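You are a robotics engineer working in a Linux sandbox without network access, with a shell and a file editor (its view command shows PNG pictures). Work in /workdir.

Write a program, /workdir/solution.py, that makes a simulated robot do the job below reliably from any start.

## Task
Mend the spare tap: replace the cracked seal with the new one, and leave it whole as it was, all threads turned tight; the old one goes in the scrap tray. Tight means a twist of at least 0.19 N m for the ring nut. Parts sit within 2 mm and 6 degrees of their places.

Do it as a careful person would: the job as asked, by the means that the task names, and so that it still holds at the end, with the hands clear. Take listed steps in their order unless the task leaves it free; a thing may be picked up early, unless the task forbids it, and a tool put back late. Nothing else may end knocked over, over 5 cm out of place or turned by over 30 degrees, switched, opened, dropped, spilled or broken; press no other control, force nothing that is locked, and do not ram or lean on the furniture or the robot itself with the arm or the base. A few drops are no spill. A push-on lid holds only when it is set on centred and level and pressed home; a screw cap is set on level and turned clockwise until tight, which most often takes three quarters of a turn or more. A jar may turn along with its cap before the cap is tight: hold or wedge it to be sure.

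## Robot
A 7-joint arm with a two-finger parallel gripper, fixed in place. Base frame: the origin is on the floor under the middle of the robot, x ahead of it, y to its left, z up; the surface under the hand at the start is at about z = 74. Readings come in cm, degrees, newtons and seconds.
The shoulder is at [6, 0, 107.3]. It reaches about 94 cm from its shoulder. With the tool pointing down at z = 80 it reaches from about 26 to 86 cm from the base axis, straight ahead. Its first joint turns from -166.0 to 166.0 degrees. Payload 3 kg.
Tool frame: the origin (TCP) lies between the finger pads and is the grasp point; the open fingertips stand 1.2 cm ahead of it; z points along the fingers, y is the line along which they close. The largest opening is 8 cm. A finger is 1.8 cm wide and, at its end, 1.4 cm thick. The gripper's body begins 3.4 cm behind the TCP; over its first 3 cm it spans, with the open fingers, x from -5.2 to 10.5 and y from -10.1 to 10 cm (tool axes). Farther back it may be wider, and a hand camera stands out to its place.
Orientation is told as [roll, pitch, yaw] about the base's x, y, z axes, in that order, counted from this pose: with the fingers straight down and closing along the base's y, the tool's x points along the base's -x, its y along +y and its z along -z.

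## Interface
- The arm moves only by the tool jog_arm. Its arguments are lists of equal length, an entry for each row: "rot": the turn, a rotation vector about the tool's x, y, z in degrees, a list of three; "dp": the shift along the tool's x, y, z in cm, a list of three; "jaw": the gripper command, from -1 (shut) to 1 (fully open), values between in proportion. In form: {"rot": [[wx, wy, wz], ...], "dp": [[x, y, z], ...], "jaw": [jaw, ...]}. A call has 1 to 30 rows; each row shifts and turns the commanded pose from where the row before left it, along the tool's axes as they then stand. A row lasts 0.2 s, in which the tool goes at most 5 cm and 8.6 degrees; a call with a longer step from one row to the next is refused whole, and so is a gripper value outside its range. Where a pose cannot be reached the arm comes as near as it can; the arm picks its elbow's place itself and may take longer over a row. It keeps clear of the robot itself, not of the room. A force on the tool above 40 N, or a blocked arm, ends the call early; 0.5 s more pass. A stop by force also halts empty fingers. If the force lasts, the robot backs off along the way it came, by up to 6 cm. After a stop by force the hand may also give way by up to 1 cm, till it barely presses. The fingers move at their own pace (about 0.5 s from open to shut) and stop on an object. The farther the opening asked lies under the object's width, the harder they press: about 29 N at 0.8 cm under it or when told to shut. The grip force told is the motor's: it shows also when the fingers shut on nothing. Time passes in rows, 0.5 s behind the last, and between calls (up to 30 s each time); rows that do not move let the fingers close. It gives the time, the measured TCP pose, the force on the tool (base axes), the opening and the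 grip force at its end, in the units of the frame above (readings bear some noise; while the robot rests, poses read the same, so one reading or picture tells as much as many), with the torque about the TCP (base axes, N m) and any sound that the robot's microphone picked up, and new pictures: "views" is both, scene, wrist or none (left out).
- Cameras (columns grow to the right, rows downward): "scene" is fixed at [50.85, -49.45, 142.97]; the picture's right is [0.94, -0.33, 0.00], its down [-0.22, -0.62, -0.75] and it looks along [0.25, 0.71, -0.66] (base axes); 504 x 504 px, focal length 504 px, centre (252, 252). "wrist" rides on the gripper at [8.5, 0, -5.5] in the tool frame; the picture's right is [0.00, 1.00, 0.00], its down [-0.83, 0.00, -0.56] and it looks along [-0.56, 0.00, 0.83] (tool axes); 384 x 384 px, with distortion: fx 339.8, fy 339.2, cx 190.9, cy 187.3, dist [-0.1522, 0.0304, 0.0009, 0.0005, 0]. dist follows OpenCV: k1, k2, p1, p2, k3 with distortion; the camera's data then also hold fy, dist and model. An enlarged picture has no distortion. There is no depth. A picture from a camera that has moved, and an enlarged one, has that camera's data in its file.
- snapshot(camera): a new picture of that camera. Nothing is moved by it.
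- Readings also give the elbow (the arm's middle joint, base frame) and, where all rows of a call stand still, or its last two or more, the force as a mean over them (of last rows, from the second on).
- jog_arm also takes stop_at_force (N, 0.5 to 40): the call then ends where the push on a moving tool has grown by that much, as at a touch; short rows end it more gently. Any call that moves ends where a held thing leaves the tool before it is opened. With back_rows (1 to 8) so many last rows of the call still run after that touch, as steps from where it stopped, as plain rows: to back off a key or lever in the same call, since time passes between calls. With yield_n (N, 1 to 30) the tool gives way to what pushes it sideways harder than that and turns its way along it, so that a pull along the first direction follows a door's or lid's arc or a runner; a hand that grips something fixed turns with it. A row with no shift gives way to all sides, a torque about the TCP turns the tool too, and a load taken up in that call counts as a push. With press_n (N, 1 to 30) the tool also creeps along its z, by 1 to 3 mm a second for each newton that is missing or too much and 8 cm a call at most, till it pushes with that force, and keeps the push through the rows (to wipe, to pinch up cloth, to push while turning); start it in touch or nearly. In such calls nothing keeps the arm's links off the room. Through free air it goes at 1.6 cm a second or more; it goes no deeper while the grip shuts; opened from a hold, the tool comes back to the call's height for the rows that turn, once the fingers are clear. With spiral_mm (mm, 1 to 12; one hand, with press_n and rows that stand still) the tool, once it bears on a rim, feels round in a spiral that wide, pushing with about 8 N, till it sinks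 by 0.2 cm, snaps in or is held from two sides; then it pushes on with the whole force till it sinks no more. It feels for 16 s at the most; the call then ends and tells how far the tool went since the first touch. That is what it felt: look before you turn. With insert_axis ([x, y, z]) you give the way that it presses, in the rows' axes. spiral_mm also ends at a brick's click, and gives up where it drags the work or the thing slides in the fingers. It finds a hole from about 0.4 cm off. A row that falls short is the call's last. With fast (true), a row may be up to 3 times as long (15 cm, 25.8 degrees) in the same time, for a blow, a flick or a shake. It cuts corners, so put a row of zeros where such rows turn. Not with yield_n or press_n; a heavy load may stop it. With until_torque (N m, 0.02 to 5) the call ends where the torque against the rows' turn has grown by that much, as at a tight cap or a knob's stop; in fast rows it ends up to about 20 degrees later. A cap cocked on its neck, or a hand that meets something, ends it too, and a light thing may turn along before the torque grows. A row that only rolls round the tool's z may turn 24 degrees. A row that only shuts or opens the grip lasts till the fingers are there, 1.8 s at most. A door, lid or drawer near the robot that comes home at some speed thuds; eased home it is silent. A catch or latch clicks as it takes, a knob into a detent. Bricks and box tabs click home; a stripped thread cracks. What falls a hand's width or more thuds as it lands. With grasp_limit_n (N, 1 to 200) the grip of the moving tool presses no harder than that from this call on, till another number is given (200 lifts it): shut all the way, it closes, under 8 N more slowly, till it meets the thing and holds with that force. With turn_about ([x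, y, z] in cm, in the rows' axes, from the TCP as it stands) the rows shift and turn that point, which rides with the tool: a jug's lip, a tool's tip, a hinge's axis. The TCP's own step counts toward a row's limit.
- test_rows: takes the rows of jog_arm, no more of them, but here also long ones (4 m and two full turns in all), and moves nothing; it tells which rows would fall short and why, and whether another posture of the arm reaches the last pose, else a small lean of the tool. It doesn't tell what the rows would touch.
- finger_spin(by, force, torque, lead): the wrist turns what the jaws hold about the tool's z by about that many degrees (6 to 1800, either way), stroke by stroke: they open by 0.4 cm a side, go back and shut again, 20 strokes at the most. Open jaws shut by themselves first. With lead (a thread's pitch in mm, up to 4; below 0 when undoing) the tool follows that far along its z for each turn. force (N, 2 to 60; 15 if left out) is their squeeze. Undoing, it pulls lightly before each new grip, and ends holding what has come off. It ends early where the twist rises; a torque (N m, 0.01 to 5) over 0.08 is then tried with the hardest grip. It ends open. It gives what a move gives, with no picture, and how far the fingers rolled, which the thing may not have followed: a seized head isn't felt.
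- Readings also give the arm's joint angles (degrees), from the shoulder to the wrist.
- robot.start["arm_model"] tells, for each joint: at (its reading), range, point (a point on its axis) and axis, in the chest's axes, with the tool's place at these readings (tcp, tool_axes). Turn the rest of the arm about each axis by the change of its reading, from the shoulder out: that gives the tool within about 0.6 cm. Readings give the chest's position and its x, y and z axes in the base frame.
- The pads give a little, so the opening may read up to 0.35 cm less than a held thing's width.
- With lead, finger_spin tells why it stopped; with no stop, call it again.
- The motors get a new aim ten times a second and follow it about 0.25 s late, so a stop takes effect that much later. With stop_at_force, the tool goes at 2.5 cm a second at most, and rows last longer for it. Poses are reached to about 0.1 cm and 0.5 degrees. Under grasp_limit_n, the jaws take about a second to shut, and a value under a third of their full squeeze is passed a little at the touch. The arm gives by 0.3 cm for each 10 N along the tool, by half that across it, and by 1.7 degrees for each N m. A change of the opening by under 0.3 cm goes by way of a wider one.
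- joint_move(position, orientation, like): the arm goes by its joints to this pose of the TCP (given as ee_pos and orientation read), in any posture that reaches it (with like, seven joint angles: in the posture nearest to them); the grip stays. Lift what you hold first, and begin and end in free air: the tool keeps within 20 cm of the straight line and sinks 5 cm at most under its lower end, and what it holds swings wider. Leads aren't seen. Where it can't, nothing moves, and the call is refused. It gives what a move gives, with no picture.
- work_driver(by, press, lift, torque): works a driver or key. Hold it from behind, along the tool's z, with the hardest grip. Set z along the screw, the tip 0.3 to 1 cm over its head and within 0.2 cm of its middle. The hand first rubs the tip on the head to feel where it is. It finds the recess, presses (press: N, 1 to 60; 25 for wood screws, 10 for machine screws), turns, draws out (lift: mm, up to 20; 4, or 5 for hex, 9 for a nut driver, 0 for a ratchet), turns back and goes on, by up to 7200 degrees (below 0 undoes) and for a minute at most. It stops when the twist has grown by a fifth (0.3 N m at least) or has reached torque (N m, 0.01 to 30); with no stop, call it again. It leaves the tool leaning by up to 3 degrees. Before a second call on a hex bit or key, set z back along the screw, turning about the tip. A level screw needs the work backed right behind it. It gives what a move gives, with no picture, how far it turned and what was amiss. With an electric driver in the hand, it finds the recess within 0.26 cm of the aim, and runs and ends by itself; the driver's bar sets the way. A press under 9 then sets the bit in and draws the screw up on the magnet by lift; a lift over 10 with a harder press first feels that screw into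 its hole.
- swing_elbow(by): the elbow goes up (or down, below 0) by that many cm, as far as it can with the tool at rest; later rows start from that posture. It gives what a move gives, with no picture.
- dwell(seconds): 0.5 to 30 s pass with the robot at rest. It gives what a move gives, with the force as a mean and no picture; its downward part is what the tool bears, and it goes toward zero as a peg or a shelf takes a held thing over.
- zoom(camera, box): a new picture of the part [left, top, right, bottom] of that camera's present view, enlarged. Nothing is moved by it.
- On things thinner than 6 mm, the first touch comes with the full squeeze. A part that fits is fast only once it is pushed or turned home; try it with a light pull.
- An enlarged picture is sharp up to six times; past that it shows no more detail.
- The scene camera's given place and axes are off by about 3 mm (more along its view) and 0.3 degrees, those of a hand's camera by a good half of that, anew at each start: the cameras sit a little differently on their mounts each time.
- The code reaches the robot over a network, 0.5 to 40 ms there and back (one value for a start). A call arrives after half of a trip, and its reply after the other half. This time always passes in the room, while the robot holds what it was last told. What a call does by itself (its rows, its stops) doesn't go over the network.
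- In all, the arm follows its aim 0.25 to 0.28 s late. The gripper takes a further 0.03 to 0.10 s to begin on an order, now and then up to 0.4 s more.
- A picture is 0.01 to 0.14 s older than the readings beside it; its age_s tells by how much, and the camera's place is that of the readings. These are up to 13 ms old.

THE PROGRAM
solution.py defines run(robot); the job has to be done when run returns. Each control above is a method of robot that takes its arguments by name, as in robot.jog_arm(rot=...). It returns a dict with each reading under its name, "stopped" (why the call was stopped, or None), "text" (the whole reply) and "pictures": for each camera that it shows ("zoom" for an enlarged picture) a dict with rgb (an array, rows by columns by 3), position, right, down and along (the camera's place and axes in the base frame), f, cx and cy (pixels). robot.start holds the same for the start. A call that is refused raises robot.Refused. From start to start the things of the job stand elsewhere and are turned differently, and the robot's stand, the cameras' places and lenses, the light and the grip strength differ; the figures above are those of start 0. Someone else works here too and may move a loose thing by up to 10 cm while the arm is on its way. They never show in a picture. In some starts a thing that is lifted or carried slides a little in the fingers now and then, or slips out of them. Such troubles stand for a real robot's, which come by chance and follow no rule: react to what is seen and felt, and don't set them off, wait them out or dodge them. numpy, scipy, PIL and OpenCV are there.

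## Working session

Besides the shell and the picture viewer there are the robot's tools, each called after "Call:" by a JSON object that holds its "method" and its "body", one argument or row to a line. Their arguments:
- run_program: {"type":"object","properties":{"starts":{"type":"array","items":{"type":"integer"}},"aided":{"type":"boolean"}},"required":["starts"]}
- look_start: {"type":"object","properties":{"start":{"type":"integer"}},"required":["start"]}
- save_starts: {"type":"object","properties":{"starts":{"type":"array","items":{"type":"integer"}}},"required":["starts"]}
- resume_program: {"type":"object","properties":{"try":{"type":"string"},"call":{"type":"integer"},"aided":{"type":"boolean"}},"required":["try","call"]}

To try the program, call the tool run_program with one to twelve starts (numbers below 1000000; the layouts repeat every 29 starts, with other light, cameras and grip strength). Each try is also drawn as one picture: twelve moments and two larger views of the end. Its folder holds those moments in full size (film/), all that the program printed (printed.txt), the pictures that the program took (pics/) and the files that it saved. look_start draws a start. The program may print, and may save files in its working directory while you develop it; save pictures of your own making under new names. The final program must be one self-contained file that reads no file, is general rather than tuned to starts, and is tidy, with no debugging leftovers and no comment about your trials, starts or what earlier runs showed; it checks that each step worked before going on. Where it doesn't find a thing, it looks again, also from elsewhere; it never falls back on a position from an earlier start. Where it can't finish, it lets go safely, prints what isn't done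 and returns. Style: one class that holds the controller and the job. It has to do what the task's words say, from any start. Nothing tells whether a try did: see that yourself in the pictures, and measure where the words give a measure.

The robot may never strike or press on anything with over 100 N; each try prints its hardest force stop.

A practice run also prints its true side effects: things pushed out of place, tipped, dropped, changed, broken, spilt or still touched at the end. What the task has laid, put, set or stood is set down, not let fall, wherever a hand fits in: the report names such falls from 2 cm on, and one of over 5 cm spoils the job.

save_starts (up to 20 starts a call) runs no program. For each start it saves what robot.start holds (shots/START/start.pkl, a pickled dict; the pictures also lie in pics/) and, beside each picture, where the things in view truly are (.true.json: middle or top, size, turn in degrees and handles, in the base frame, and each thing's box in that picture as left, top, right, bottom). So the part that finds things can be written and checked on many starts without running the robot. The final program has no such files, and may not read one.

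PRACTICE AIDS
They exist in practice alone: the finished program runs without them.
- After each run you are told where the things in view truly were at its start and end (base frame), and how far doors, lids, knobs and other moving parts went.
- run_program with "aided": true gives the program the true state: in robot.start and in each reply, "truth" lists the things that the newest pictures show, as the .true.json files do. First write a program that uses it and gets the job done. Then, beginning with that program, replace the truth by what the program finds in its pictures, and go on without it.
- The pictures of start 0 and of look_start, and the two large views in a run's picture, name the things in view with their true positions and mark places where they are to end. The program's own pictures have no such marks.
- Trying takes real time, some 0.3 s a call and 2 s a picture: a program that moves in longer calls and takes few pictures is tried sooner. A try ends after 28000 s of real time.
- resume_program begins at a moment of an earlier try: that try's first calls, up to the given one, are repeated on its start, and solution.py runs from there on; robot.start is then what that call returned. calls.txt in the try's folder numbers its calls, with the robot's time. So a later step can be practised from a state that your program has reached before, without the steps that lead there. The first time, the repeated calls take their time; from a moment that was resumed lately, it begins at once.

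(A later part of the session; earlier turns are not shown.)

```bash
cd /workdir && cat src/c_vision.py src/d_parts.py
```

```text
# ---------------------------------------------------------------- pictures

def project(view, points):
    """Pixel coordinates of base-frame points."""
    local = (np.asarray(points) - view['origin']) @ view['axes']
    depth = np.maximum(local[..., 2], 0.01)
    x, y = np.clip(local[..., 0] / depth, -3, 3), np.clip(local[..., 1] / depth, -3, 3)
    k1, k2, p1, p2 = view['dist'][:4]
    r2 = np.minimum(x * x + y * y, 1.0)
    gain = 1 + k1 * r2 + k2 * r2 * r2
    x, y = x * gain + 2 * p1 * x * y + p2 * (r2 + 2 * x * x), y * gain + p1 * (r2 + 2 * y * y) + 2 * p2 * x * y
    return np.stack([x, y], axis=-1) * view['focal'] + view['centre']


def on_plane(view, pixel, z):
    """Where the ray through a pixel of an undistorted picture meets the height z."""
    ray = view['axes'] @ np.r_[(pixel - view['centre']) / view['focal'], 1]
    return view['origin'] + ray * (z - view['origin'][2]) / ray[2]


def sample(image, pixels):
    pixels = np.asarray(pixels, np.float32)
    flat = pixels.reshape(-1, pixels.shape[-2], 2)
    values = cv2.remap(np.asarray(image, np.float32), flat, None, cv2.INTER_LINEAR)
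    return values.reshape(pixels.shape[:-1] + image.shape[2:])


def log_colour(view, blur):
    return np.log(cv2.GaussianBlur(view['rgb'].astype(np.float32), (0, 0), blur) + 8)


def slopes(image):
    return cv2.Sobel(image, -1, 1, 0) / 8, cv2.Sobel(image, -1, 0, 1) / 8


def table_mask(view):
    """Pixels of the bare table top: the large, smooth, greenish patches."""
    colour = log_colour(view, 1.5)
    green = colour[..., 1] - (colour[..., 0] + colour[..., 2]) / 2
    smooth = (np.hypot(*slopes(colour)).max(axis=2) < 0.02) & (np.hypot(*slopes(green)) < 0.008)
    smooth = cv2.morphologyEx(smooth.astype(np.uint8), cv2.MORPH_OPEN, np.ones((3, 3)))
    labels = cv2.connectedComponents(smooth, connectivity=4)[1]
    area = np.bincount(labels.ravel())
    tint, warmth = (np.bincount(labels.ravel(), v.ravel()) / np.maximum(area, 1)
                    for v in (green, colour[..., 0] - colour[..., 2]))
    area[0] = 0
    main = np.argmax(area * np.clip(tint + 0.01, 0, 0.06))
    alike = (area > 0.012 * labels.size) & (abs(tint - tint[main]) < 0.04) & (abs(warmth - warmth[main]) < 0.25)
    return alike[labels] & (green > tint[main] - 0.075)


def silhouette(view):
    """The view with a picture that is light only where the hue is not the table's. Chrome mirrors
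    the table in its steep faces, and shows best by the other hue of its upper ones."""
    colour, table = log_colour(view, 1.0), table_mask(view)
    hue = np.stack([(colour[..., 1] - (colour[..., 0] + colour[..., 2]) / 2) / 0.08, (colour[..., 0] - colour[..., 2]) / 0.5])
    hue -= np.median(hue[:, table], axis=1)[:, None, None] if table.any() else 0
    strange = np.clip(np.hypot(np.minimum(hue[0], 0), hue[1]) - 0.3, 0, 1) * ~table
    return dict(view, rgb=100 * np.exp(0.3 * strange)[..., None].repeat(3, axis=2))


def outline_pixels(view, edges, pose):
    """Pixels, unit normals and visibility of a part's edge samples at one pose or at many."""
    origin, back = pose[0][..., None, :], np.swapaxes(pose[1], -1, -2)
    points, tangents, shown = edges[:, 0] @ back + origin, edges[:, 1] @ back, True
    sight = unit(view['origin'] - points)
    if edges[:, 3].any():
        aside = np.cross(tangents, sight)
        points = points + edges[:, 3] * unit(aside)
        shown = (np.linalg.norm(aside, axis=-1) > 0.7) | ~edges[:, 3].any(axis=1)
    pixels = project(view, points)
    normals = unit(project(view, points + 0.02 * tangents) - pixels)[..., ::-1] * [1, -1]
    facing = np.sum(edges[:, 2] @ back * sight, axis=-1)
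    inside = np.all((pixels > 2) & (pixels < len(view['rgb']) - 3), axis=-1)
    return pixels, normals, shown & inside & ((facing > 0.08) | ~edges[:, 2].any(axis=1))


def edge_contrast(gradient, pixels, normals):
    """The colour step across the normals, less the step along them."""
    gx, gy = sample(gradient[0], pixels), sample(gradient[1], pixels)
    nx, ny = normals[..., :1].astype(np.float32), normals[..., 1:].astype(np.float32)
    across, along = np.linalg.norm(gx * nx + gy * ny, axis=-1), np.linalg.norm(gx * ny - gy * nx, axis=-1)
    return np.maximum(across - along, 0)


def colour_gradient(view, blur):
    return [g * 2.5 * np.hypot(blur, 1) for g in slopes(log_colour(view, blur))]


def match(views, edges, poses, tolerance):
    """How well, from 0 to 1, a part's edges lie on those in the pictures, at each of many poses."""
    scores = np.zeros(len(poses[0]))
    for view in views:
        scale = view['focal'][0] / np.linalg.norm(poses[0].mean(axis=0) - view['origin'])
        gradient = colour_gradient(view, max(1.0, 0.45 * scale * tolerance))
        for chunk in np.array_split(np.arange(len(scores)), 1 + len(scores) // 2000):
            pixels, normals, shown = outline_pixels(view, edges, (poses[0][chunk], poses[1][chunk]))
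            contrast = edge_contrast(gradient, pixels, normals)
            scores[chunk] += np.sum(shown * contrast / (contrast + 0.15), axis=1) / np.maximum(shown.sum(axis=1), len(edges) / 2)
    return scores / len(views)


def search_outline(views, edges, pose, frame, reach, step, keep=1):
    """The poses, on a grid round pose, at which a part's edges best match the pictures.
    reach and step each hold three shifts and three turns along frame's axes."""
    ranges = [np.arange(-round(r / s), round(r / s) + 1) * s if r else [0.0] for r, s in zip(reach, step)]
    changes = np.stack(np.meshgrid(*ranges), axis=-1).reshape(-1, 6)
    scores, best = match(views, edges, displaced(pose, frame, changes), max(step[:3])), []
    for _ in range(keep):
        change = changes[scores.argmax()]
        best.append(displaced(pose, frame, change))
        scores[np.linalg.norm(changes[:, :3] - change[:3], axis=1) < min(2, np.ptp(edges[:, 0, 0]) / 2)] = -1
    return best


def polish(views, edges, pose, spread):
    """Climbs from a pose to the best match nearby; spread is how far each coordinate may be off.
    Returns the score and the pose."""
    trials = np.r_[np.zeros((1, 6)), np.random.default_rng(0).normal(size=(50 * np.count_nonzero(spread), 6)) * spread]
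    for shrink in 0.75 ** np.arange(9):
        poses = displaced(pose, LEVEL, trials * shrink)
        scores = match(views, edges, poses, max(0.1, 0.5 * shrink))
        pose = poses[0][scores.argmax()], poses[1][scores.argmax()]
    return scores.max(), pose


def fit_outline(views, edges, pose, frame, spread):
    """Draws a part's edges onto those in the pictures; spread is how far each of the six
    coordinates may be off. Returns the pose and the share of the edges that were found."""
    spread, change, share = np.array(spread, float), np.zeros(6), 0.0
    gradients = [colour_gradient(view, 1.0) for view in views]
    for window in (0.2, 0.15, 0.1, 0.08, 0.06, 0.05, 0.05):
        rows, targets, hits, count = [np.eye(6)], [-change / np.maximum(spread, 1e-9)], 0, 0
        for view, gradient in zip(views, gradients):
            scale = view['focal'][0] / np.linalg.norm(pose[0] - view['origin'])
            span = max(2.0, window * scale)
            pixels, normals, shown = outline_pixels(view, edges, displaced(pose, frame, change))
            nudged = outline_pixels(view, edges, displaced(pose, frame, change + 0.01 * np.diag(spread)))[0]
            jacobian = np.sum((nudged - pixels) * normals, axis=-1).T / 0.01
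            offsets = np.linspace(-1.5, 1.5, 49) * span
            profile = edge_contrast(gradient, pixels[:, None] + offsets[:, None] * normals[:, None], normals[:, None])
            peaks = (profile[:, 1:-1] > profile[:, :-2]) & (profile[:, 1:-1] >= profile[:, 2:])
            merit = peaks * profile[:, 1:-1] * np.exp(-0.5 * (offsets[1:-1] / span) ** 2)
            index = merit.argmax(axis=1) + 1
            offset, contrast = offsets[index], profile[np.arange(len(index)), index] * peaks.any(axis=1)
            weight = shown * contrast / (contrast + 0.1) / (1 + (2.5 * offset / span) ** 2)
            gain = np.sqrt(weight) / (0.04 * scale)
            rows.append(jacobian * gain[:, None])
            targets.append(offset * gain)
            hits += np.sum(shown & (contrast > 0.05) & (abs(offset) < max(1.2, 0.04 * scale)))
            count += max(shown.sum(), len(edges) / 3)
        change += spread * np.linalg.lstsq(np.vstack(rows), np.concatenate(targets), rcond=None)[0]
        share = hits / count
    return displaced(pose, frame, change), share


def tint(view, points):
    """Logarithms of red, green and blue at base-frame points."""
    return sample(log_colour(view, 0.7), project(view, points)).T


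# ---------------------------------------------------------------- the things of the job

# Heights over the table.
PLATE_TOP, STEM_TOP, DOTS_TOP = 1.2, 16.4, 17.62
LEVER_TOP, DOT_RADIUS, DOT_GAP = 2.78, 0.28, 1.0
PITCH = 0.15                                    # of the nut's thread
LEVER_SAG = 3.2                                 # how far its handle's weight tips it on the stem
STROKE = (-75, 165)                             # the hand's turns from the arm's bearing that bound a stroke
NUDGES = [(0, 0), (0.08, 0), (-0.08, 0), (0, 0.08), (0, -0.08), (0.17, 0), (-0.17, 0), (0, 0.17), (0, -0.17)]
TIGHT = 0.19                                    # N m
STIFFNESS = 67                                  # of the arm across the tool, N / cm

PLATE = rectangle(12, 16, PLATE_TOP - 0.1, 25)
STEM = rectangle(0.885, 0.885, STEM_TOP - 0.05, 10)
CORE = np.concatenate([STEM, circle(1.085, 13.92), circle(1.655, 12.82)])
TRAY = rectangle(12.5, 10.5, 2.3, 20)
RING = np.concatenate([circle(2.55, 0.94), circle(1.99, 0.91), circle(2.55, 0.055, 1), circle(2.0, 0.06, -1)])
DOT = circle(DOT_RADIUS, 0, 0, 24)
DOTS = np.concatenate([circle(DOT_RADIUS, LEVER_TOP, 0, 24, (0, side * DOT_GAP / 2)) for side in (-1, 1)])
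LEVER = np.concatenate([segment((2.8, side * y, z), (7, side * y, z), 8) for side in (-1, 1) for y, z in ((0.8, 2.02), (0.59, 2.37))]
                       + [segment((x, -0.5, z), (x, 0.5, z), 10) for x, z in ((7.51, 2.09), (7.3, 2.37))]
                       + [circle(1.92, 2.32, 0, 24), DOTS])
PIPE = np.concatenate([segment((3.5, y, 2.8), (12, y, 4.8), 12) for y in (-0.85, -0.6, 0.6, 0.85)])

# Edges of the parts that hold however they lie, and the attitudes in which they come to rest.
SHAPES = {
    'lever': np.concatenate([drum(1.92, 2.34), faced(rectangle(0.95, 0.95, 0, 4), -UP), faced(DOTS[::3], UP),
                             segment((7.4, -0.5, 2), (7.4, 0.5, 2), 6)]
                            + [segment((2.2, 0.68 * y, 2 + 0.36 * z), (7.2, 0.68 * y, 2 + 0.36 * z), 12, (0, 0.7 * y, 0.7 * z))
                               for y in (-1, 1) for z in (-1, 1)]),
    'cover': np.concatenate([drum(2.35, 0.885), circle(1.895, 1.4, face=1), bore(1.15, 1.4)]),
    'nut': np.concatenate([drum(2.31, 1.69), circle(1.225, 1.69, face=1), circle(1.93, 0, face=-1), circle(1.225, 1.3, face=-1)]),
    'spout': np.concatenate([drum(2.45, 5), bore(2.02, 5), rod((2.8, 0, 2.65), (12.3, 0, 5.05), 0.72, 32),
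                             rod((13.7, 0, 4), (13.7, 0, 0.2), 0.85, 10), circle(0.95, 0.1, 1, 16, (13.7, 0), -1)]),
    'glide ring': RING, 'old seal': RING, 'new seal': RING,
}
RESTS = {'lever': [(0, 0), (180, 0), (90, 9), (-90, 9)], 'spout': [(0, 0), (90, 6), (-90, 6)],
         'cover': [(0, 0), (180, 0), (90, 0)], 'nut': [(0, 0), (180, 0), (90, 0)]}

# How a fallen part is stood up. point: where it is gripped, in its own frame and in the tool's; axis: the
# tool's axis that it is turned about; leans: the hand's, back and then ahead; free: the lean it is let go at.
RIGHTING = {
    'lever': dict(point=((0, 0, 1.2), (0, 0, 0.3)), width=3.95, axis='y', leans=(30, 75), free=30),
    'lever on its side': dict(point=((0, 0, 1.39), (0, 0, 2)), width=2.7, axis='x', leans=(0, 48), free=50),
    'cover': dict(point=((0, 0, 0.45), (0.3, 0, 0.65)), width=4.65, axis='y', leans=(33, 58), free=30),
    'nut': dict(point=((0, 0, 0.85), (0.3, 0, 0.65)), width=4.65, axis='y', leans=(33, 58), free=30),
    'spout': dict(point=((5, 0, 3.25), (0, 0, 0.5)), width=1.87, axis='x', leans=(20, 40), free=8),
}

GREY = (-0.8, -0.4), (0.5, 0.04)

# seat: height of the underside on the tap; entry: where it first fits closely on the way down;
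# grasp: the TCP in the part's frame; width, squeeze: opening and force of the grip;
# edges: its outline on the table or tap, and held: as the hand camera sees it in the fingers;
# face: radius and height of the top; colour: bounds on that top's warmth and greenness;
# boxes: (from x, to x, half width, top) for the room map.
PARTS = {
    'lever': dict(seat=14.8, entry=16.1, grasp=(0, 0, 1.6), width=3.95, squeeze=25, held=LEVER,
                  edges=np.concatenate([circle(1.93, 2.34), circle(1.97, 0, 1)]), face=(1.4, 2.6), colour=GREY,
                  boxes=[(-2, 2, 2, 2.8), (0, 7.6, 0.8, 2.5)]),
    'cover': dict(seat=13.2, entry=14.0, grasp=(0, 0, 1.4), width=4.65, squeeze=20,
                  edges=np.concatenate([circle(1.895, 1.4), circle(1.15, 1.4), circle(2.35, 0.885, 1), circle(2.35, 0, 1)]),
                  face=(1.5, 1.4), colour=GREY, boxes=[(-2.4, 2.4, 2.4, 1.4)]),
    'nut': dict(seat=11.5, entry=12.8, grasp=(0, 0, 1.85), width=4.65, squeeze=25,
                edges=np.concatenate([circle(2.305, 1.68), circle(1.225, 1.69), circle(2.32, 0.01, 1)]),
                face=(1.8, 1.7), colour=((-0.4, 0.17), (4, 1)), boxes=[(-2.4, 2.4, 2.4, 1.7)]),
    'spout': dict(seat=5.5, entry=12.8, grasp=(5, 0, 3.8), width=1.87, squeeze=200,
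                  edges=shifted(RING, 5 * UP), held=np.concatenate([shifted(RING, 5 * UP), circle(2.02, 0.05, 0, 60)]),
                  face=(2.3, 6), colour=GREY, boxes=[(-2.6, 2.6, 2.6, 6), (0, 15, 1.2, 6.6)]),
    'glide ring': dict(grasp=(0, 0, 1.4), width=5.05, squeeze=12,
                       edges=RING, face=(2.3, 1), colour=GREY, boxes=[(-2.6, 2.6, 2.6, 1)]),
    'old seal': dict(seat=4.5, entry=12.8, grasp=(-0.21, 0, 1.68), width=5.05, squeeze=12,
                     edges=RING, face=(2.3, 1), colour=((0.1, -0.4), (1.6, 0.05)), boxes=[(-2.6, 2.6, 2.6, 1)]),
    'new seal': dict(seat=4.5, entry=12.8, grasp=(-0.21, 0, 1.68), width=5.05, squeeze=10,
                     edges=RING, face=(2.3, 1), colour=((-4, -0.4), (-0.55, 0.06)), boxes=[(-2.6, 2.6, 2.6, 1)]),
}
BOXES = dict({name: part['boxes'] for name, part in PARTS.items()},
             body=[(-6, 6, 8, PLATE_TOP), (-2.6, 2.6, 2.6, STEM_TOP)], tray=[(-6.6, 6.6, 5.6, 2.5)])

# Views of the lever's dots that tie the camera to the tool: the hand's turn from the arm's
# bearing, its lean outward and sideways, and the dots' place in the tool frame.
CALIBRATION_VIEWS = [(0, 10, 0, (-5, 0, 15)), (-50, 0, 0, (-7, 0, 6.5)), (-15, 25, 0, (5.5, 0, 8)),
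                     (25, 5, 20, (1, 5, 7.5)), (65, 5, -20, (1, -5, 7.5)), (105, 25, 0, (-3, 0, 7)),
                     (150, 0, 0, (5.5, 0, 7)), (130, 0, 0, (0, 0, 5.5))]


def find_dots(view, top, reach):
    """The places of the lever's red and blue dot, lying level within reach of top; or None."""
    reds, blues = [], []
    for pose in search_outline([view], DOT, (top, LEVEL), LEVEL, (reach, reach, 0, 0, 0, 0), (0.06,) * 6, 14):
        r, g, b = np.median(tint(view, pose[0] + 0.6 * DOT[:, 0]), axis=1)
        for spots, strength in ((reds, r - (g + b) / 2), (blues, b - (r + g) / 2)):
            if strength > 0.15:
                (centre, _), share = fit_outline([view], DOT, pose, LEVEL, (0.05, 0.05, 0, 0, 0, 0))
                if share > 0.6:
                    spots.append((share + min(strength, 0.6), centre))
    pairs = [(a + b, red, blue) for a, red in reds for b, blue in blues if abs(np.linalg.norm(red - blue) - DOT_GAP) < 0.15]
    return np.array(max(pairs, key=lambda pair: pair[0])[1:]) if pairs else None


def right_colour(name, view, points):
    """The share of the points at which the picture has the colour of a part's top."""
    r, g, b = tint(view, points)
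    low, high = PARTS[name]['colour']
    colours = np.c_[r - b, g - (r + b) / 2]
    return np.mean(np.all((colours > low) & (colours < high), axis=1))


def size_of(name):
    return np.ptp(SHAPES[name][:, 0, 0])


def best_match(name, views, starts, reach, least):
    """The pose of a part, if it is seen, from some guesses at its attitude and the place of its
    middle. reach is how far that may be off, across and up. It is taken to lie askew only if it must be."""
    shape, size = SHAPES[name], size_of(name)
    middle, step = (shape[:, 0].min(axis=0) + shape[:, 0].max(axis=0)) / 2 * (reach[1] == 0), 0.2 + size / 45
    views, fits = views + [silhouette(view) for view in views], []
    for place, axes in starts:
        edges = shifted(shape, -middle)
        pose = place - min(edges[:, 0] @ axes[2]) * UP, axes
        edges = edges[(edges[:, 2] @ axes[2] > 0.05) | ~edges[:, 2].any(axis=1)]
        spin = (size > 6 or abs(axes[2, 2]) < 0.5) * 150 * step / size
        pose = search_outline(views if reach[1] else views[::len(views) // 2], edges[::3], pose, LEVEL,
                              (reach[0], reach[0], reach[1], 0, 0, spin and 180), (step, step, step, 0, 0, spin))[0]
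        fits.append((*polish(views, edges, pose, (step, step, reach[1] and step, 0, 0, spin)), edges, spin))
    if max(fit[0] for fit in fits) < least + 0.08:
        fits += [(score - 0.05, pose) for score, pose in
                 (polish(views, edges, pose, (step, step, 0.5, 45 / size, 45 / size, spin)) for _, pose, edges, spin in fits)]
    score, (place, axes) = max(fits, key=lambda fit: fit[0])[:2]
    pose = place - axes @ middle, axes
    if score > least and (size > 6 or abs(axes[2, 2]) < 0.5 or right_colour(name, views[0], face_of(name, pose)) > 0.4):
        return pose


def face_of(name, pose):
    return placed(circle(*PARTS[name]['face'])[:, 0], pose)


def rolling(name, pose, axis, angle):
    """The poses that a part goes through as it is tipped over its lowest edge on a floor at height 0."""
    hull, (origin, axes), poses = SHAPES[name][:, 0], pose, []
    count = int(np.ceil(max(angle, 0) / 8))
    for _ in range(count + 1):
        origin = at_height(origin, -min(hull @ axes[2]))
        poses.append((origin, axes))
        edge, step = min(placed(hull, (origin, axes)), key=lambda point: point[2]), turn_about(axis, angle / max(count, 1))
        origin, axes = edge + step @ (origin - edge), step @ axes
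    return poses


def unhidden(edges, view, pose, tap):
    """Those edge samples of a part that the bare core of the tap does not hide."""
    points = edges[:, 0] @ pose[1].T + pose[0]
    rays = view['origin'] - points
    path = points - tap + np.linspace(0.3, 13, 60)[:, None, None] * rays / rays[:, 2:]
    radius = np.select([path[..., 2] < z for z in (12.8, 14, STEM_TOP)], (1.95, 1.08, 0.6))
    return edges[np.all(np.linalg.norm(path[..., :2], axis=-1) >= radius, axis=0)]


def hand_points(opening):
    """Points on the skin of the fingers, gripper body, camera and wrist, in the tool frame."""
    half = opening / 2
    points = [(x, side * y, z) for x in (-0.9, 0.9) for side in (-1, 1)
              for y, z in ((half, 1.2), (half + 1.4, 1.2), (half + 1.6, -0.6), (half + 2.6, -2.5))]
    points += [(side * x, y, z) for side in (-1, 1) for y in np.linspace(-10, 10, 11) for x, z in ((1.7, -3.3), (3, -9))]
    points += [(x, y, z) for y in (-1.6, 1.6)
               for x, z in ((-2.9, -4.5), (-5.2, -4.5), (-5.2, -8.4), (5, -7.5), (7.5, -6.2), (9.3, -4.9), (11, -7.1))]
    points += [(r * np.cos(a), r * np.sin(a), z) for r, z in ((5, -13), (6, -18), (7, -24))
               for a in np.arange(8) * np.pi / 4]
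    return np.array(points, float)


def hand_depth(R, opening):
    """How far the hand reaches below the TCP."""
    return -min(hand_points(opening) @ R[2])


def corners_of(name, pose, margin=0.0):
    """The corners of each of a thing's boxes."""
    return [placed([(x, y, z) for x in (start - margin, end + margin) for y in (-half - margin, half + margin) for z in (0, top)], pose)
            for start, end, half, top in BOXES[name]]


def footprint(name):
    """Points that cover a thing's ground plan, in its own frame."""
    return np.array([(x, y, 0.0) for start, end, half, _ in BOXES[name]
                     for x in np.linspace(start, end, 2 + int((end - start) / 2.5)) for y in (-half, 0, half)])


def depth_of(name, axes):
    """How far a round part in that attitude reaches below its origin."""
    return BOXES[name][0][2] * np.sin(np.radians(lean_of(axes)))


def cells(points):
    """Room map indices of points."""
    index = np.clip(np.round((np.asarray(points)[..., :2] - GRID[0]) / CELL).astype(int), 0, len(GRID) - 1)
    return index[..., 0], index[..., 1]


def fill_hull(image, points, value):
    rows, columns = cells(points)
    patch = cv2.fillConvexPoly(np.zeros(image.shape, np.uint8), cv2.convexHull(np.c_[columns, rows].astype(np.int32)), 1)
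    return np.where(patch > 0, np.maximum(image, value), image)


def distance_from(mask):
    """Signed distance of each map cell from the masked ones."""
    outside, inside = (cv2.distanceTransform(m.astype(np.uint8), cv2.DIST_L2, 5) for m in (~mask, mask))
    return np.clip(outside - inside, -200, 200) * CELL


def to_map(view, image, z):
    """An image of the view's size, laid on the room map at height z."""
    points = np.stack(np.broadcast_arrays(GRID[:, None], GRID[None, :], z), axis=-1)
    ahead = (points - view['origin']) @ view['axes'][:, 2] > 1
    return sample(image, project(view, points)) * ahead


def best_rectangles(mask, bare, length, width, count):
    """Centres, turns and scores of the rectangles that the mask fills and the bare table surrounds."""
    mask, bare = mask[::2, ::2].astype(np.float32), bare[::2, ::2].astype(np.float32)
    offsets = np.stack(np.meshgrid(*[np.arange(-15, 16) * 2 * CELL] * 2, indexing='ij'), axis=-1)
    angles, scores = np.arange(0, 180, 6), []

    def mean_over(image, kernel):
        return cv2.filter2D(image, -1, (kernel / kernel.sum()).astype(np.float32))

    for angle in angles:
        beyond = np.max(abs(offsets @ turn('z', angle)[:2, :2]) - [length / 2, width / 2], axis=-1)
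        filled = mean_over(mask, np.clip(0.5 - beyond, 0, 1)) - mean_over(mask, (beyond > 0.3) & (beyond < 2.5))
        scores.append(filled * (0.2 + mean_over(bare, (beyond > 1) & (beyond < 5))))
    x, y = np.meshgrid(GRID[::2], GRID[::2], indexing='ij')
    scores, found = np.array(scores) * (np.hypot(x, y) < 95), []
    for _ in range(count):
        k, i, j = np.unravel_index(scores.argmax(), scores.shape)
        found.append((np.array([x[i, j], y[i, j]]), angles[k], scores[k, i, j]))
        scores *= np.hypot(x - x[i, j], y - y[i, j]) > 10
    return found
```

```bash
cd /workdir && sed -n 1,420p src/e_class.py
```

```text
# ---------------------------------------------------------------- the robot at work

class TapMender:
    """Drives the arm and does the job. A step that goes wrong raises RuntimeError; the hand is
    then emptied safely and the step begins again by looking where things are."""

    def __init__(self, robot):
        self.robot = robot
        model, chest = robot.start['arm_model'], np.array(robot.start['chest position'])
        self.home = np.radians(model['at'])
        self.limits = np.radians(model['range'])
        self.joint_points = np.array(model['point']) + chest
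        self.joint_axes = np.array(model['axis']) / np.linalg.norm(model['axis'], axis=1, keepdims=True)
        self.home_tool = np.array(model['tcp']) + chest, Rotation.from_matrix(np.transpose(model['tool_axes'])).as_matrix()
        self.shoulder = self.joint_points[0]

        self.table = TABLE_GUESS
        self.mount = np.zeros(6)        # the hand camera's shift and turn from its given place
        self.offsets = []               # the TCP as the camera's place gives it, less the TCP as read
        self.offset = np.zeros(3)
        self.jaw = 1.0
        self.poses = {}                 # where the things were last seen or put
        self.lost = set()               # the parts that are not where they were
        self.dressed = True             # whether the glide ring is known to lie squarely on the spout
        self.held = None                # the name of the thing in the hand
        self.grip = None                # the opening that it is held at
        self.in_hand = None             # its pose in the tool frame
        self.bare = None                # map cells seen as bare table
        self.kept_free = []             # tool poses that nothing may be parked in the way of
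        self.strange = None             # heights of the things that are not of this job
        self.read(robot.start)

    # ---- arm model

    def forward(self, joints):
        """The tool's pose, and a point on each joint's axis and its direction."""
        spin, shift, points, axes = LEVEL, np.zeros(3), [], []
        turns = Rotation.from_rotvec(self.joint_axes * (joints - self.home)[:, None]).as_matrix()
        for point, axis, step in zip(self.joint_points, self.joint_axes, turns):
            points.append(spin @ point + shift)
            axes.append(spin @ axis)
            shift, spin = shift + spin @ (point - step @ point), spin @ step
        return spin @ self.home_tool[0] + shift, spin @ self.home_tool[1], np.array(points), np.array(axes)

    def solve(self, p, R, seed):
        """(strain, joints) for a tool pose, starting from the seed posture; strain is infinite if there is none."""
        joints, middle, half = np.array(seed), self.limits.mean(axis=1), np.ptp(self.limits, axis=1) / 2
        for count in range(60):
            tcp, axes, points, directions = self.forward(joints)
            error = np.r_[(p - tcp) / 30, Rotation.from_matrix(R @ axes.T).as_rotvec()]
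            if count >= 25 and abs(error).max() < 1e-3:
                low_wrist = max(0, self.table + 11 - points[5, 2])
                return np.sum(((joints - middle) / half) ** 8) + 0.2 * joints[2] ** 2 + 0.2 * low_wrist, joints
            jacobian = np.r_[np.cross(directions, tcp - points).T / 30, directions.T]
            inverse = jacobian.T @ np.linalg.inv(jacobian @ jacobian.T + 1e-3 * np.eye(6))
            ease = -0.4 * ((joints - middle) / half) ** 7
            ease[2] -= 0.15 * joints[2]
            step = inverse @ error + (count < 25) * (ease - inverse @ jacobian @ ease)
            joints = np.clip(joints + step * 0.4 / max(0.4, abs(step).max()), *self.limits.T)
        return np.inf, joints

    def posture(self, p, R):
        """The least strained posture for a tool pose."""
        wrists = ((0, -150), (0, -45), (0, 60), (-100, -40), (100, 30))
        seeds = [np.radians([self.bearing(p), 25, 0, 105, roll, 55, twist]) for roll, twist in wrists]
        return min((self.solve(p, R, seed) for seed in seeds), key=lambda found: found[0])

    def bearing(self, point):
        return azimuth_of(point - self.shoulder)

    # ---- motion

    def read(self, reply):
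        self.reply = reply
        self.p = np.array(reply['ee_pos']) + self.offset
        self.R = turn('xyz', reply['orientation']) @ TOOL_DOWN
        self.joints = np.radians(reply['joint angles'])
        self.width = reply['width']

    def jog(self, spins, shifts, **options):
        """Runs rows, in as many calls as they need. Returns whether they all ran."""
        for first in range(0, len(spins), 30):
            rot, dp = (np.array(rows[first:first + 30], float).tolist() for rows in (spins, shifts))
            self.read(self.robot.jog_arm(rot=rot, dp=dp, jaw=[self.jaw] * len(rot), **options))
            self.check_grip()
            if self.reply['stopped']:
                return False
        return True

    def check_grip(self):
        if self.held and self.width < self.grip - 0.7:
            name, (origin, axes) = self.held, self.held_pose()
            self.held, self.poses[name] = None, (at_height(origin, self.table), turn('z', azimuth_of(axes[:, 0])))
            self.lose(name)
            raise RuntimeError(f'the {name} left the fingers')

    def lose(self, name):
        self.lost.add(name)
        self.dressed &= name != 'spout'

    def rest(self, rows=3):
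        self.jog(np.zeros((rows, 3)), np.zeros((rows, 3)))

    def line(self, p, R, step, spin=8.0, eased=True, rest=0, **options):
        """A straight move, at most step cm a row. Returns whether it ran to its end."""
        shift, rotvec = p - self.p, Rotation.from_matrix(self.R.T @ R).as_rotvec(degrees=True)
        count = max(1, int(np.ceil(max(np.linalg.norm(shift) / step, np.linalg.norm(rotvec) / spin) * (1.5 if eased else 1))))
        done = np.linspace(0, 1, count + 1)
        if eased:
            done = done * done * (3 - 2 * done)
        axes = self.R @ Rotation.from_rotvec(np.outer(done, rotvec), degrees=True).as_matrix()
        parts = np.r_[np.diff(done), np.zeros(rest)][:, None]
        shifts = np.r_[shift @ axes[:-1], np.zeros((rest, 3))]
        return self.jog(rotvec * parts, shifts * parts, **options)

    def move(self, p, R, step=4.5, **options):
        if not self.line(p, R, step, **options):
            raise RuntimeError(f"the arm was stopped on its way ({self.reply['stopped']})")

    def settle(self, p, R, within=0.05):
        """Takes up what is left of the way to a pose; the last bit by halves, as the joints stick."""
        for _ in range(5):
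            off = p - self.p
            if abs(off).max() < within and angle_between(self.R, R) < 10 * within:
                return
            self.move(p - np.clip(0.4 * off, -0.06, 0.06), R, 2.0)
        if np.linalg.norm(self.p - p) > 0.4 or angle_between(self.R, R) > 2.5:
            raise RuntimeError('the arm cannot reach its place')

    def feel(self, p, R, force, step=0.5):
        """Moves slowly and stops at a touch. Returns whether there was one."""
        return not self.line(p, R, step, eased=False, stop_at_force=force)

    def give_way(self):
        """Shifts the tool away from whatever pushes it sideways. Returns whether something did."""
        self.rest()
        for count in range(4):
            push = at_height(self.reply['mean force'], 0)
            size = np.linalg.norm(push)
            if size < 1.5:
                return count > 0
            self.move(self.p + push * (1 / STIFFNESS + 0.015 / size), self.R, rest=3)
        return True

    def rise(self, z):
        if self.p[2] < z - 0.5:
            self.move(at_height(self.p, z), self.R, 3.0 if self.held else 4.5)

    def travel(self, p, R):
        """Takes the tool over the top of everything and straight down to a pose."""
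        if np.linalg.norm((p - self.p)[:2]) > 1.5 or angle_between(self.R, R) > 10:
            top = at_height(p, max(p[2], self.table + (22.5 if self.held == 'spout' else 21.5)))
            if not (self.needs_swing(top, R) and self.swing_over(p, R)):
                self.rise(min(top[2], self.table + 22.5))
                self.move(top, R, 3.5 if self.held else 4.5)
                if not self.arrived(top, R) and not (self.held != 'spout' and self.swing_over(p, R)):
                    raise RuntimeError('the arm cannot reach its place')
        self.move(p, R, rest=2)

    def arrived(self, p, R):
        return np.linalg.norm(self.p - p) < 1.2 and angle_between(self.R, R) < 5

    def needs_swing(self, p, R):
        """Whether to go by the joints. The spout never does: its glide ring lies loose on it."""
        if self.held in (None, 'spout'):
            return self.held is None
        return angle_between(self.R, R) > 70 or abs(self.posture(p, R)[1] - self.joints)[4] > np.radians(100)

    def swing_over(self, p, R):
        """Goes by the joints to a good posture high over p. Returns whether it could."""
        self.rise(self.table + 25)
        for height in self.table + np.array([25, 29, 33]):
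            top = at_height(p, max(p[2], height))
            strain, joints = self.posture(top, R)
            if strain == np.inf:
                return False
            path = [self.forward(q)[:2] for q in np.linspace(self.joints, joints, 15)]
            if min((hand_points(8) @ axes.T + tcp)[:, 2].min() for tcp, axes in path) > self.table + DOTS_TOP + 2.5:
                break
            self.rise(height + 4)
        orientation = Rotation.from_matrix(R @ TOOL_DOWN).as_euler('xyz', degrees=True)
        try:
            self.read(self.robot.joint_move(position=(top - self.offset).tolist(), orientation=orientation.tolist(),
                                            like=np.degrees(joints).tolist()))
        except self.robot.Refused:
            return False
        self.check_grip()
        if self.reply['stopped']:
            raise RuntimeError(f"the arm was stopped on its way ({self.reply['stopped']})")
        return True

    def open(self, opening=8.0):
        self.held, self.jaw = None, min(1.0, opening / 4 - 1)
        if abs(self.width - opening) > 0.15:
            self.rest(1)

    def squeeze(self, force):
        self.jaw = -1.0
        self.jog([(0, 0, 0)], [(0, 0, 0)], grasp_limit_n=force)

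    # ---- looking

    def view(self, picture, on_hand=True):
        """A picture with its camera, the hand camera's mount being allowed for."""
        origin = np.array(picture['position'], float)
        axes = Rotation.from_matrix(np.transpose([picture['right'], picture['down'], picture['along']])).as_matrix()
        view = dict(rgb=picture['rgb'], origin=origin, axes=axes, dist=picture.get('dist', np.zeros(5)),
                    focal=np.array([picture['f'], picture.get('fy', picture['f'])]),
                    centre=np.array([picture['cx'], picture['cy']]))
        return self.remounted(view, self.mount) if on_hand else view

    @staticmethod
    def remounted(view, mount):
        return dict(view, origin=view['origin'] + view['axes'] @ mount[:3],
                    axes=view['axes'] @ Rotation.from_rotvec(mount[3:], degrees=True).as_matrix())

    def hand_view(self, reply, kind):
        picture = reply['pictures'][kind]
        self.offsets.append(picture['position'] - self.R @ CAMERA - self.reply['ee_pos'])
        self.offset = np.median(self.offsets, axis=0)
        self.read(self.reply)
        return self.view(picture)

    def photo(self):
        return self.hand_view(self.robot.snapshot(camera='wrist'), 'wrist')

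    def close_up(self, point, radius):
        """An enlarged picture of the hand camera round a point."""
        axes = self.R @ np.transpose([(0, 1, 0), np.cross(SIGHT, (0, 1, 0)), SIGHT])
        camera = dict(self.view(self.robot.start['pictures']['wrist']), origin=self.p + self.R @ CAMERA, axes=axes)
        size = len(camera['rgb'])
        half = int(np.clip(radius * camera['focal'][0] / np.linalg.norm(point - camera['origin']), size / 12, size / 2))
        x, y = np.clip(project(camera, point), half, size - half).astype(int).tolist()
        return self.hand_view(self.robot.zoom(camera='wrist', box=[x - half, y - half, x + half, y + half]), 'zoom')

    def look_from(self, point, distance, swing=0.0):
        """Points the hand camera steeply at a point, from that far."""
        for tilt, aside in ((-15, swing), (0, swing), (15, swing / 2), (30, 0)):
            R = hand(self.bearing(point) + aside, tilt)
            p = point - R @ (CAMERA + distance * SIGHT)
            p[2] = max(p[2], self.table + 25)
            if self.posture(p, R)[0] < 1 and (self.strange is None or self.clearance(p, R) > 2):
                break
        self.travel(p, R)

    # ---- the room

    def heights(self, without=()):
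        """The room map: how high things stand over the table, cell by cell."""
        heights = self.strange
        for name, pose in self.poses.items():
            if name != self.held and name not in {*without, *self.lost} and not ('body' in without and self.on_tap(name)):
                for corners in corners_of(name, pose):
                    heights = fill_hull(heights, corners, corners[:, 2].max() - self.table)
        return heights

    def clearance(self, p, R, opening=8.0, without=()):
        """The sideways gap between the hand and the room, for one TCP place or for many."""
        skin, heights = hand_points(opening) @ R.T, self.heights(without)
        places = np.asarray(p)
        levels = np.floor(2 * (skin[:, 2] + places[..., 2].min() - self.table - 0.3)) / 2
        levels = np.clip(np.where(levels > 4, levels // 2 * 2, levels), 0, 40)
        gaps = [distance_from(heights > level)[cells(places[..., None, :] + skin[levels == level])].min(axis=-1)
                for level in np.unique(levels)]
        return np.min(gaps, axis=0)

    def map_room(self, views):
        """Marks all that was never seen as bare table, and is no thing of the job, as tall."""
        bare = np.max([to_map(view, table_mask(view), self.table) for view in views], axis=0) > 0.5
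        self.strange = np.zeros(bare.shape, np.float32)
        known = distance_from(self.heights() > 0) < 2.0
        labels = cv2.connectedComponents((bare | known).astype(np.uint8), connectivity=4)[1]
        top = labels == labels[cells(self.poses['body'][0])]
        places = np.stack(np.meshgrid(GRID, GRID, indexing='ij'), axis=-1)
        stand = circle(30, 0)[:, 0]
        air = (fill_hull(self.strange, np.r_[places[top], stand[:, :2]], 1) > 0) \
            & (distance_from(fill_hull(self.strange, places[top], 1) > 0) > -1.5)
        unknown = cv2.morphologyEx((~top & ~air).astype(np.uint8), cv2.MORPH_OPEN, np.ones((5, 5))) > 0
        self.bare = (top | ~air) & ~unknown
        self.strange = unknown * (11 - 1.2 * distance_from(unknown))

    def roomiest(self, choices, opening, without):
        """Of some (cost, TCP, axes), the reachable one with the most room for the hand."""
        merits = [min(self.clearance(p, R, opening, without), 4) - cost for cost, p, R in choices]
        best = None
        for index in np.argsort(merits)[::-1]:
            if best and merits[index] < best[0]:
                break
            _, p, R = choices[index]
            merit = merits[index] - 2 * max(self.posture(p + lift * UP, R)[0] for lift in (0, 14))
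            if merit > -np.inf and (not best or merit > best[0]):
                best = merit, p, R
        if not best:
            raise RuntimeError('the arm cannot reach its place')
        return best[1:]

    def slanted_grips(self, centre, tilt, reach, swings=range(-165, 181, 15)):
        """Choices of a slanted hand with its TCP at reach (along the fingers' bearing, up) from centre."""
        bearing = self.bearing(centre)
        return [(abs(wrap(swing + 50)) / 100, centre + reach[0] * heading(bearing + swing) + reach[1] * UP,
                 side_hand(bearing + swing, tilt)) for swing in swings]

    def shaft_grip(self):
        """The nearly level hand that holds a seal in its seat."""
        choices = self.slanted_grips(self.seat('old seal')[0], 70, (-0.47, 0.87), range(-90, 91, 15))
        return self.roomiest(choices, 8, ('body',))

    def tray_grip(self):
        """The hand that lowers a seal, taken from its seat, into the tray."""
        return self.roomiest(self.slanted_grips(self.poses['tray'][0], 35, (-0.3, 2.9)), 6.3, ('tray',))

    def table_grip(self, name):
        """The tool pose that takes a part where it lies."""
        origin, axes = self.poses[name]
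        grasp = np.array(PARTS[name]['grasp'], float)
        if name in ('lever', 'spout'):
            return origin + axes @ grasp, axes @ (hand(180) if name == 'lever' else hand(0, -16))
        if 'seal' in name:
            choices = self.slanted_grips(origin, 45, grasp[::2])
        else:
            choices = [(abs(swing - 45) / 150, origin + grasp, hand(self.bearing(origin) + swing))
                       for swing in range(-45, 136, 15)]
        return self.roomiest(choices, self.opening(name), (name,))

    @staticmethod
    def opening(name):
        return PARTS[name]['width'] + (3.5 if name == 'spout' else 1.9)

    def roomy_place(self, options):
        """Of some (cost, ground plan, tool poses) for the held part, all told from a spot on the table, the
        index of the best and a bare spot for it, out of the way of the hand's work on the seals."""
        taken = self.heights()
        for p, R in self.kept_free:
            skin = hand_points(8) @ R.T + p
            taken = fill_hull(taken, skin[skin[:, 2] < self.table + BOXES[self.held][-1][3] + 2], 1)
        free = distance_from((taken > 0) | ~self.bare)
        offsets = np.array([(x, y, 0) for x in range(-44, 45, 2) for y in range(-44, 45, 2)])
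        spots, choices = self.poses['body'][0] + offsets, []
        reach = np.linalg.norm((spots - self.shoulder)[:, :2], axis=1)
        remote = np.linalg.norm(offsets, axis=1) / 15 + np.maximum(abs(reach - 57) - 11, 0) / 4
        for option, (cost, plan, tools) in enumerate(options):
            room = free[cells(spots[:, None] + plan)].min(axis=1)
            gap = np.min([self.clearance(spots + p, R) for p, R in tools], axis=0)
            merit = np.minimum(room, 4) + np.minimum(gap, 4) - remote - cost
            for index in np.argsort(-merit)[:4]:
                strain = max(self.solve(spots[index] + p, R, self.joints)[0] for p, R in tools)
                if room[index] > 1 and strain < np.inf:
                    choices.append((merit[index] - 2 * strain, option, spots[index]))
        if not choices:
            raise RuntimeError(f'there is no room to lay the {self.held} down')
        return max(choices, key=lambda choice: choice[0])[1:]

    def parking_place(self):
        """A pose on the table for the held part. A seal in a nearly level hand is set on its edge."""
        slant = np.degrees(np.arccos(-self.in_hand[1][2, 2]))
        attitude, swings = turn('y', 45 - slant) if slant > 50 else LEVEL, range(-60, 61, 20)
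        azimuth = azimuth_of(self.held_pose()[1][:, 0])
        poses = [(depth_of(self.held, attitude) * UP, turn('z', azimuth + swing) @ attitude) for swing in swings]
        option, spot = self.roomy_place([(abs(swing) / 80, placed(footprint(self.held), pose), [self.tool_for(pose)])
                                         for swing, pose in zip(swings, poses)])
        return spot + poses[option][0], poses[option][1]

    # ---- finding things

    def seat(self, name):
        origin, axes = self.poses['body']
        return origin + PARTS[name]['seat'] * UP, axes

    def on_tap(self, name):
        return name not in self.lost and np.linalg.norm((self.poses[name][0] - self.poses['body'][0])[:2]) < 1.5

    def held_pose(self):
        return self.p + self.R @ self.in_hand[0], self.R @ self.in_hand[1]

    def tool_for(self, pose):
        """The tool pose that brings the held part to a pose."""
        R = pose[1] @ self.in_hand[1].T
        return pose[0] - R @ self.in_hand[0], R

    def spot(self, views):
        """The tray's likeliest pose and the tap's likeliest poses, roughly, from wide views."""
        bare = dark = red = 0
        for view in views:
            table, colour = table_mask(view), log_colour(view, 1.0)
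            if table.any():
                r, g, b = np.moveaxis(colour - np.median(colour[table], axis=0), 2, 0)
                grey = (g < -0.25) & (abs(r - g - 0.1) < 0.3) & (abs(b - g - 0.15) < 0.3)
                bare = np.maximum(bare, to_map(view, table, self.table))
                dark = np.maximum(dark, to_map(view, grey, self.table + PLATE_TOP))
                red = np.maximum(red, to_map(view, (r - g > 0.6) & (g - b < 0.25), self.table + 1.5))
        tray = best_rectangles(red * (1 - bare), bare, 13, 11, 1)[0]
        plates = best_rectangles(dark * (1 - bare), bare, 12, 16, 4)
        plates.sort(key=lambda plate: max(0, np.linalg.norm(plate[0] - tray[0]) - 28) / 40 * (tray[2] > 0.2) - plate[2])
        poses = [(at_height(centre, self.table), turn('z', angle)) for centre, angle, _ in [tray] + plates]
        return poses[0] if tray[2] > 0.2 else None, poses[1:]

    def overview(self, bearing, swings):
        """Pictures from high up round a bearing, and one of the fixed camera."""
        views = []
        for swing in swings:
            self.travel(at_height(self.shoulder + 40 * heading(bearing + swing), self.table + 50), hand(bearing + 0.9 * swing))
            views.append(self.photo())
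        return views + [self.view(self.robot.snapshot(camera='scene')['pictures']['scene'], on_hand=False)]

    def find_tap(self):
        self.poses, self.strange = {}, None
        views = [self.view(self.robot.snapshot(camera='scene')['pictures']['scene'], on_hand=False), self.photo()]
        views = self.overview(self.bearing(self.spot(views)[1][0][0]), (20, -5, -32))
        tray, plates = self.spot(views)
        if tray is None:
            raise RuntimeError('the scrap tray is not to be seen')
        for (origin, _), swing in [(plate, swing) for plate in plates[:3] for swing in (0, 50)]:
            top = origin + DOTS_TOP * UP
            self.look_from(top, 24, swing)
            lever = self.lever_from_dots(self.close_up(top, 7), origin + PARTS['lever']['seat'] * UP, 5)
            if lever:
                break
        else:
            raise RuntimeError('the tap is not to be seen')
        self.poses = {'tray': tray, 'body': (at_height(lever[0], self.table), lever[1])}
```

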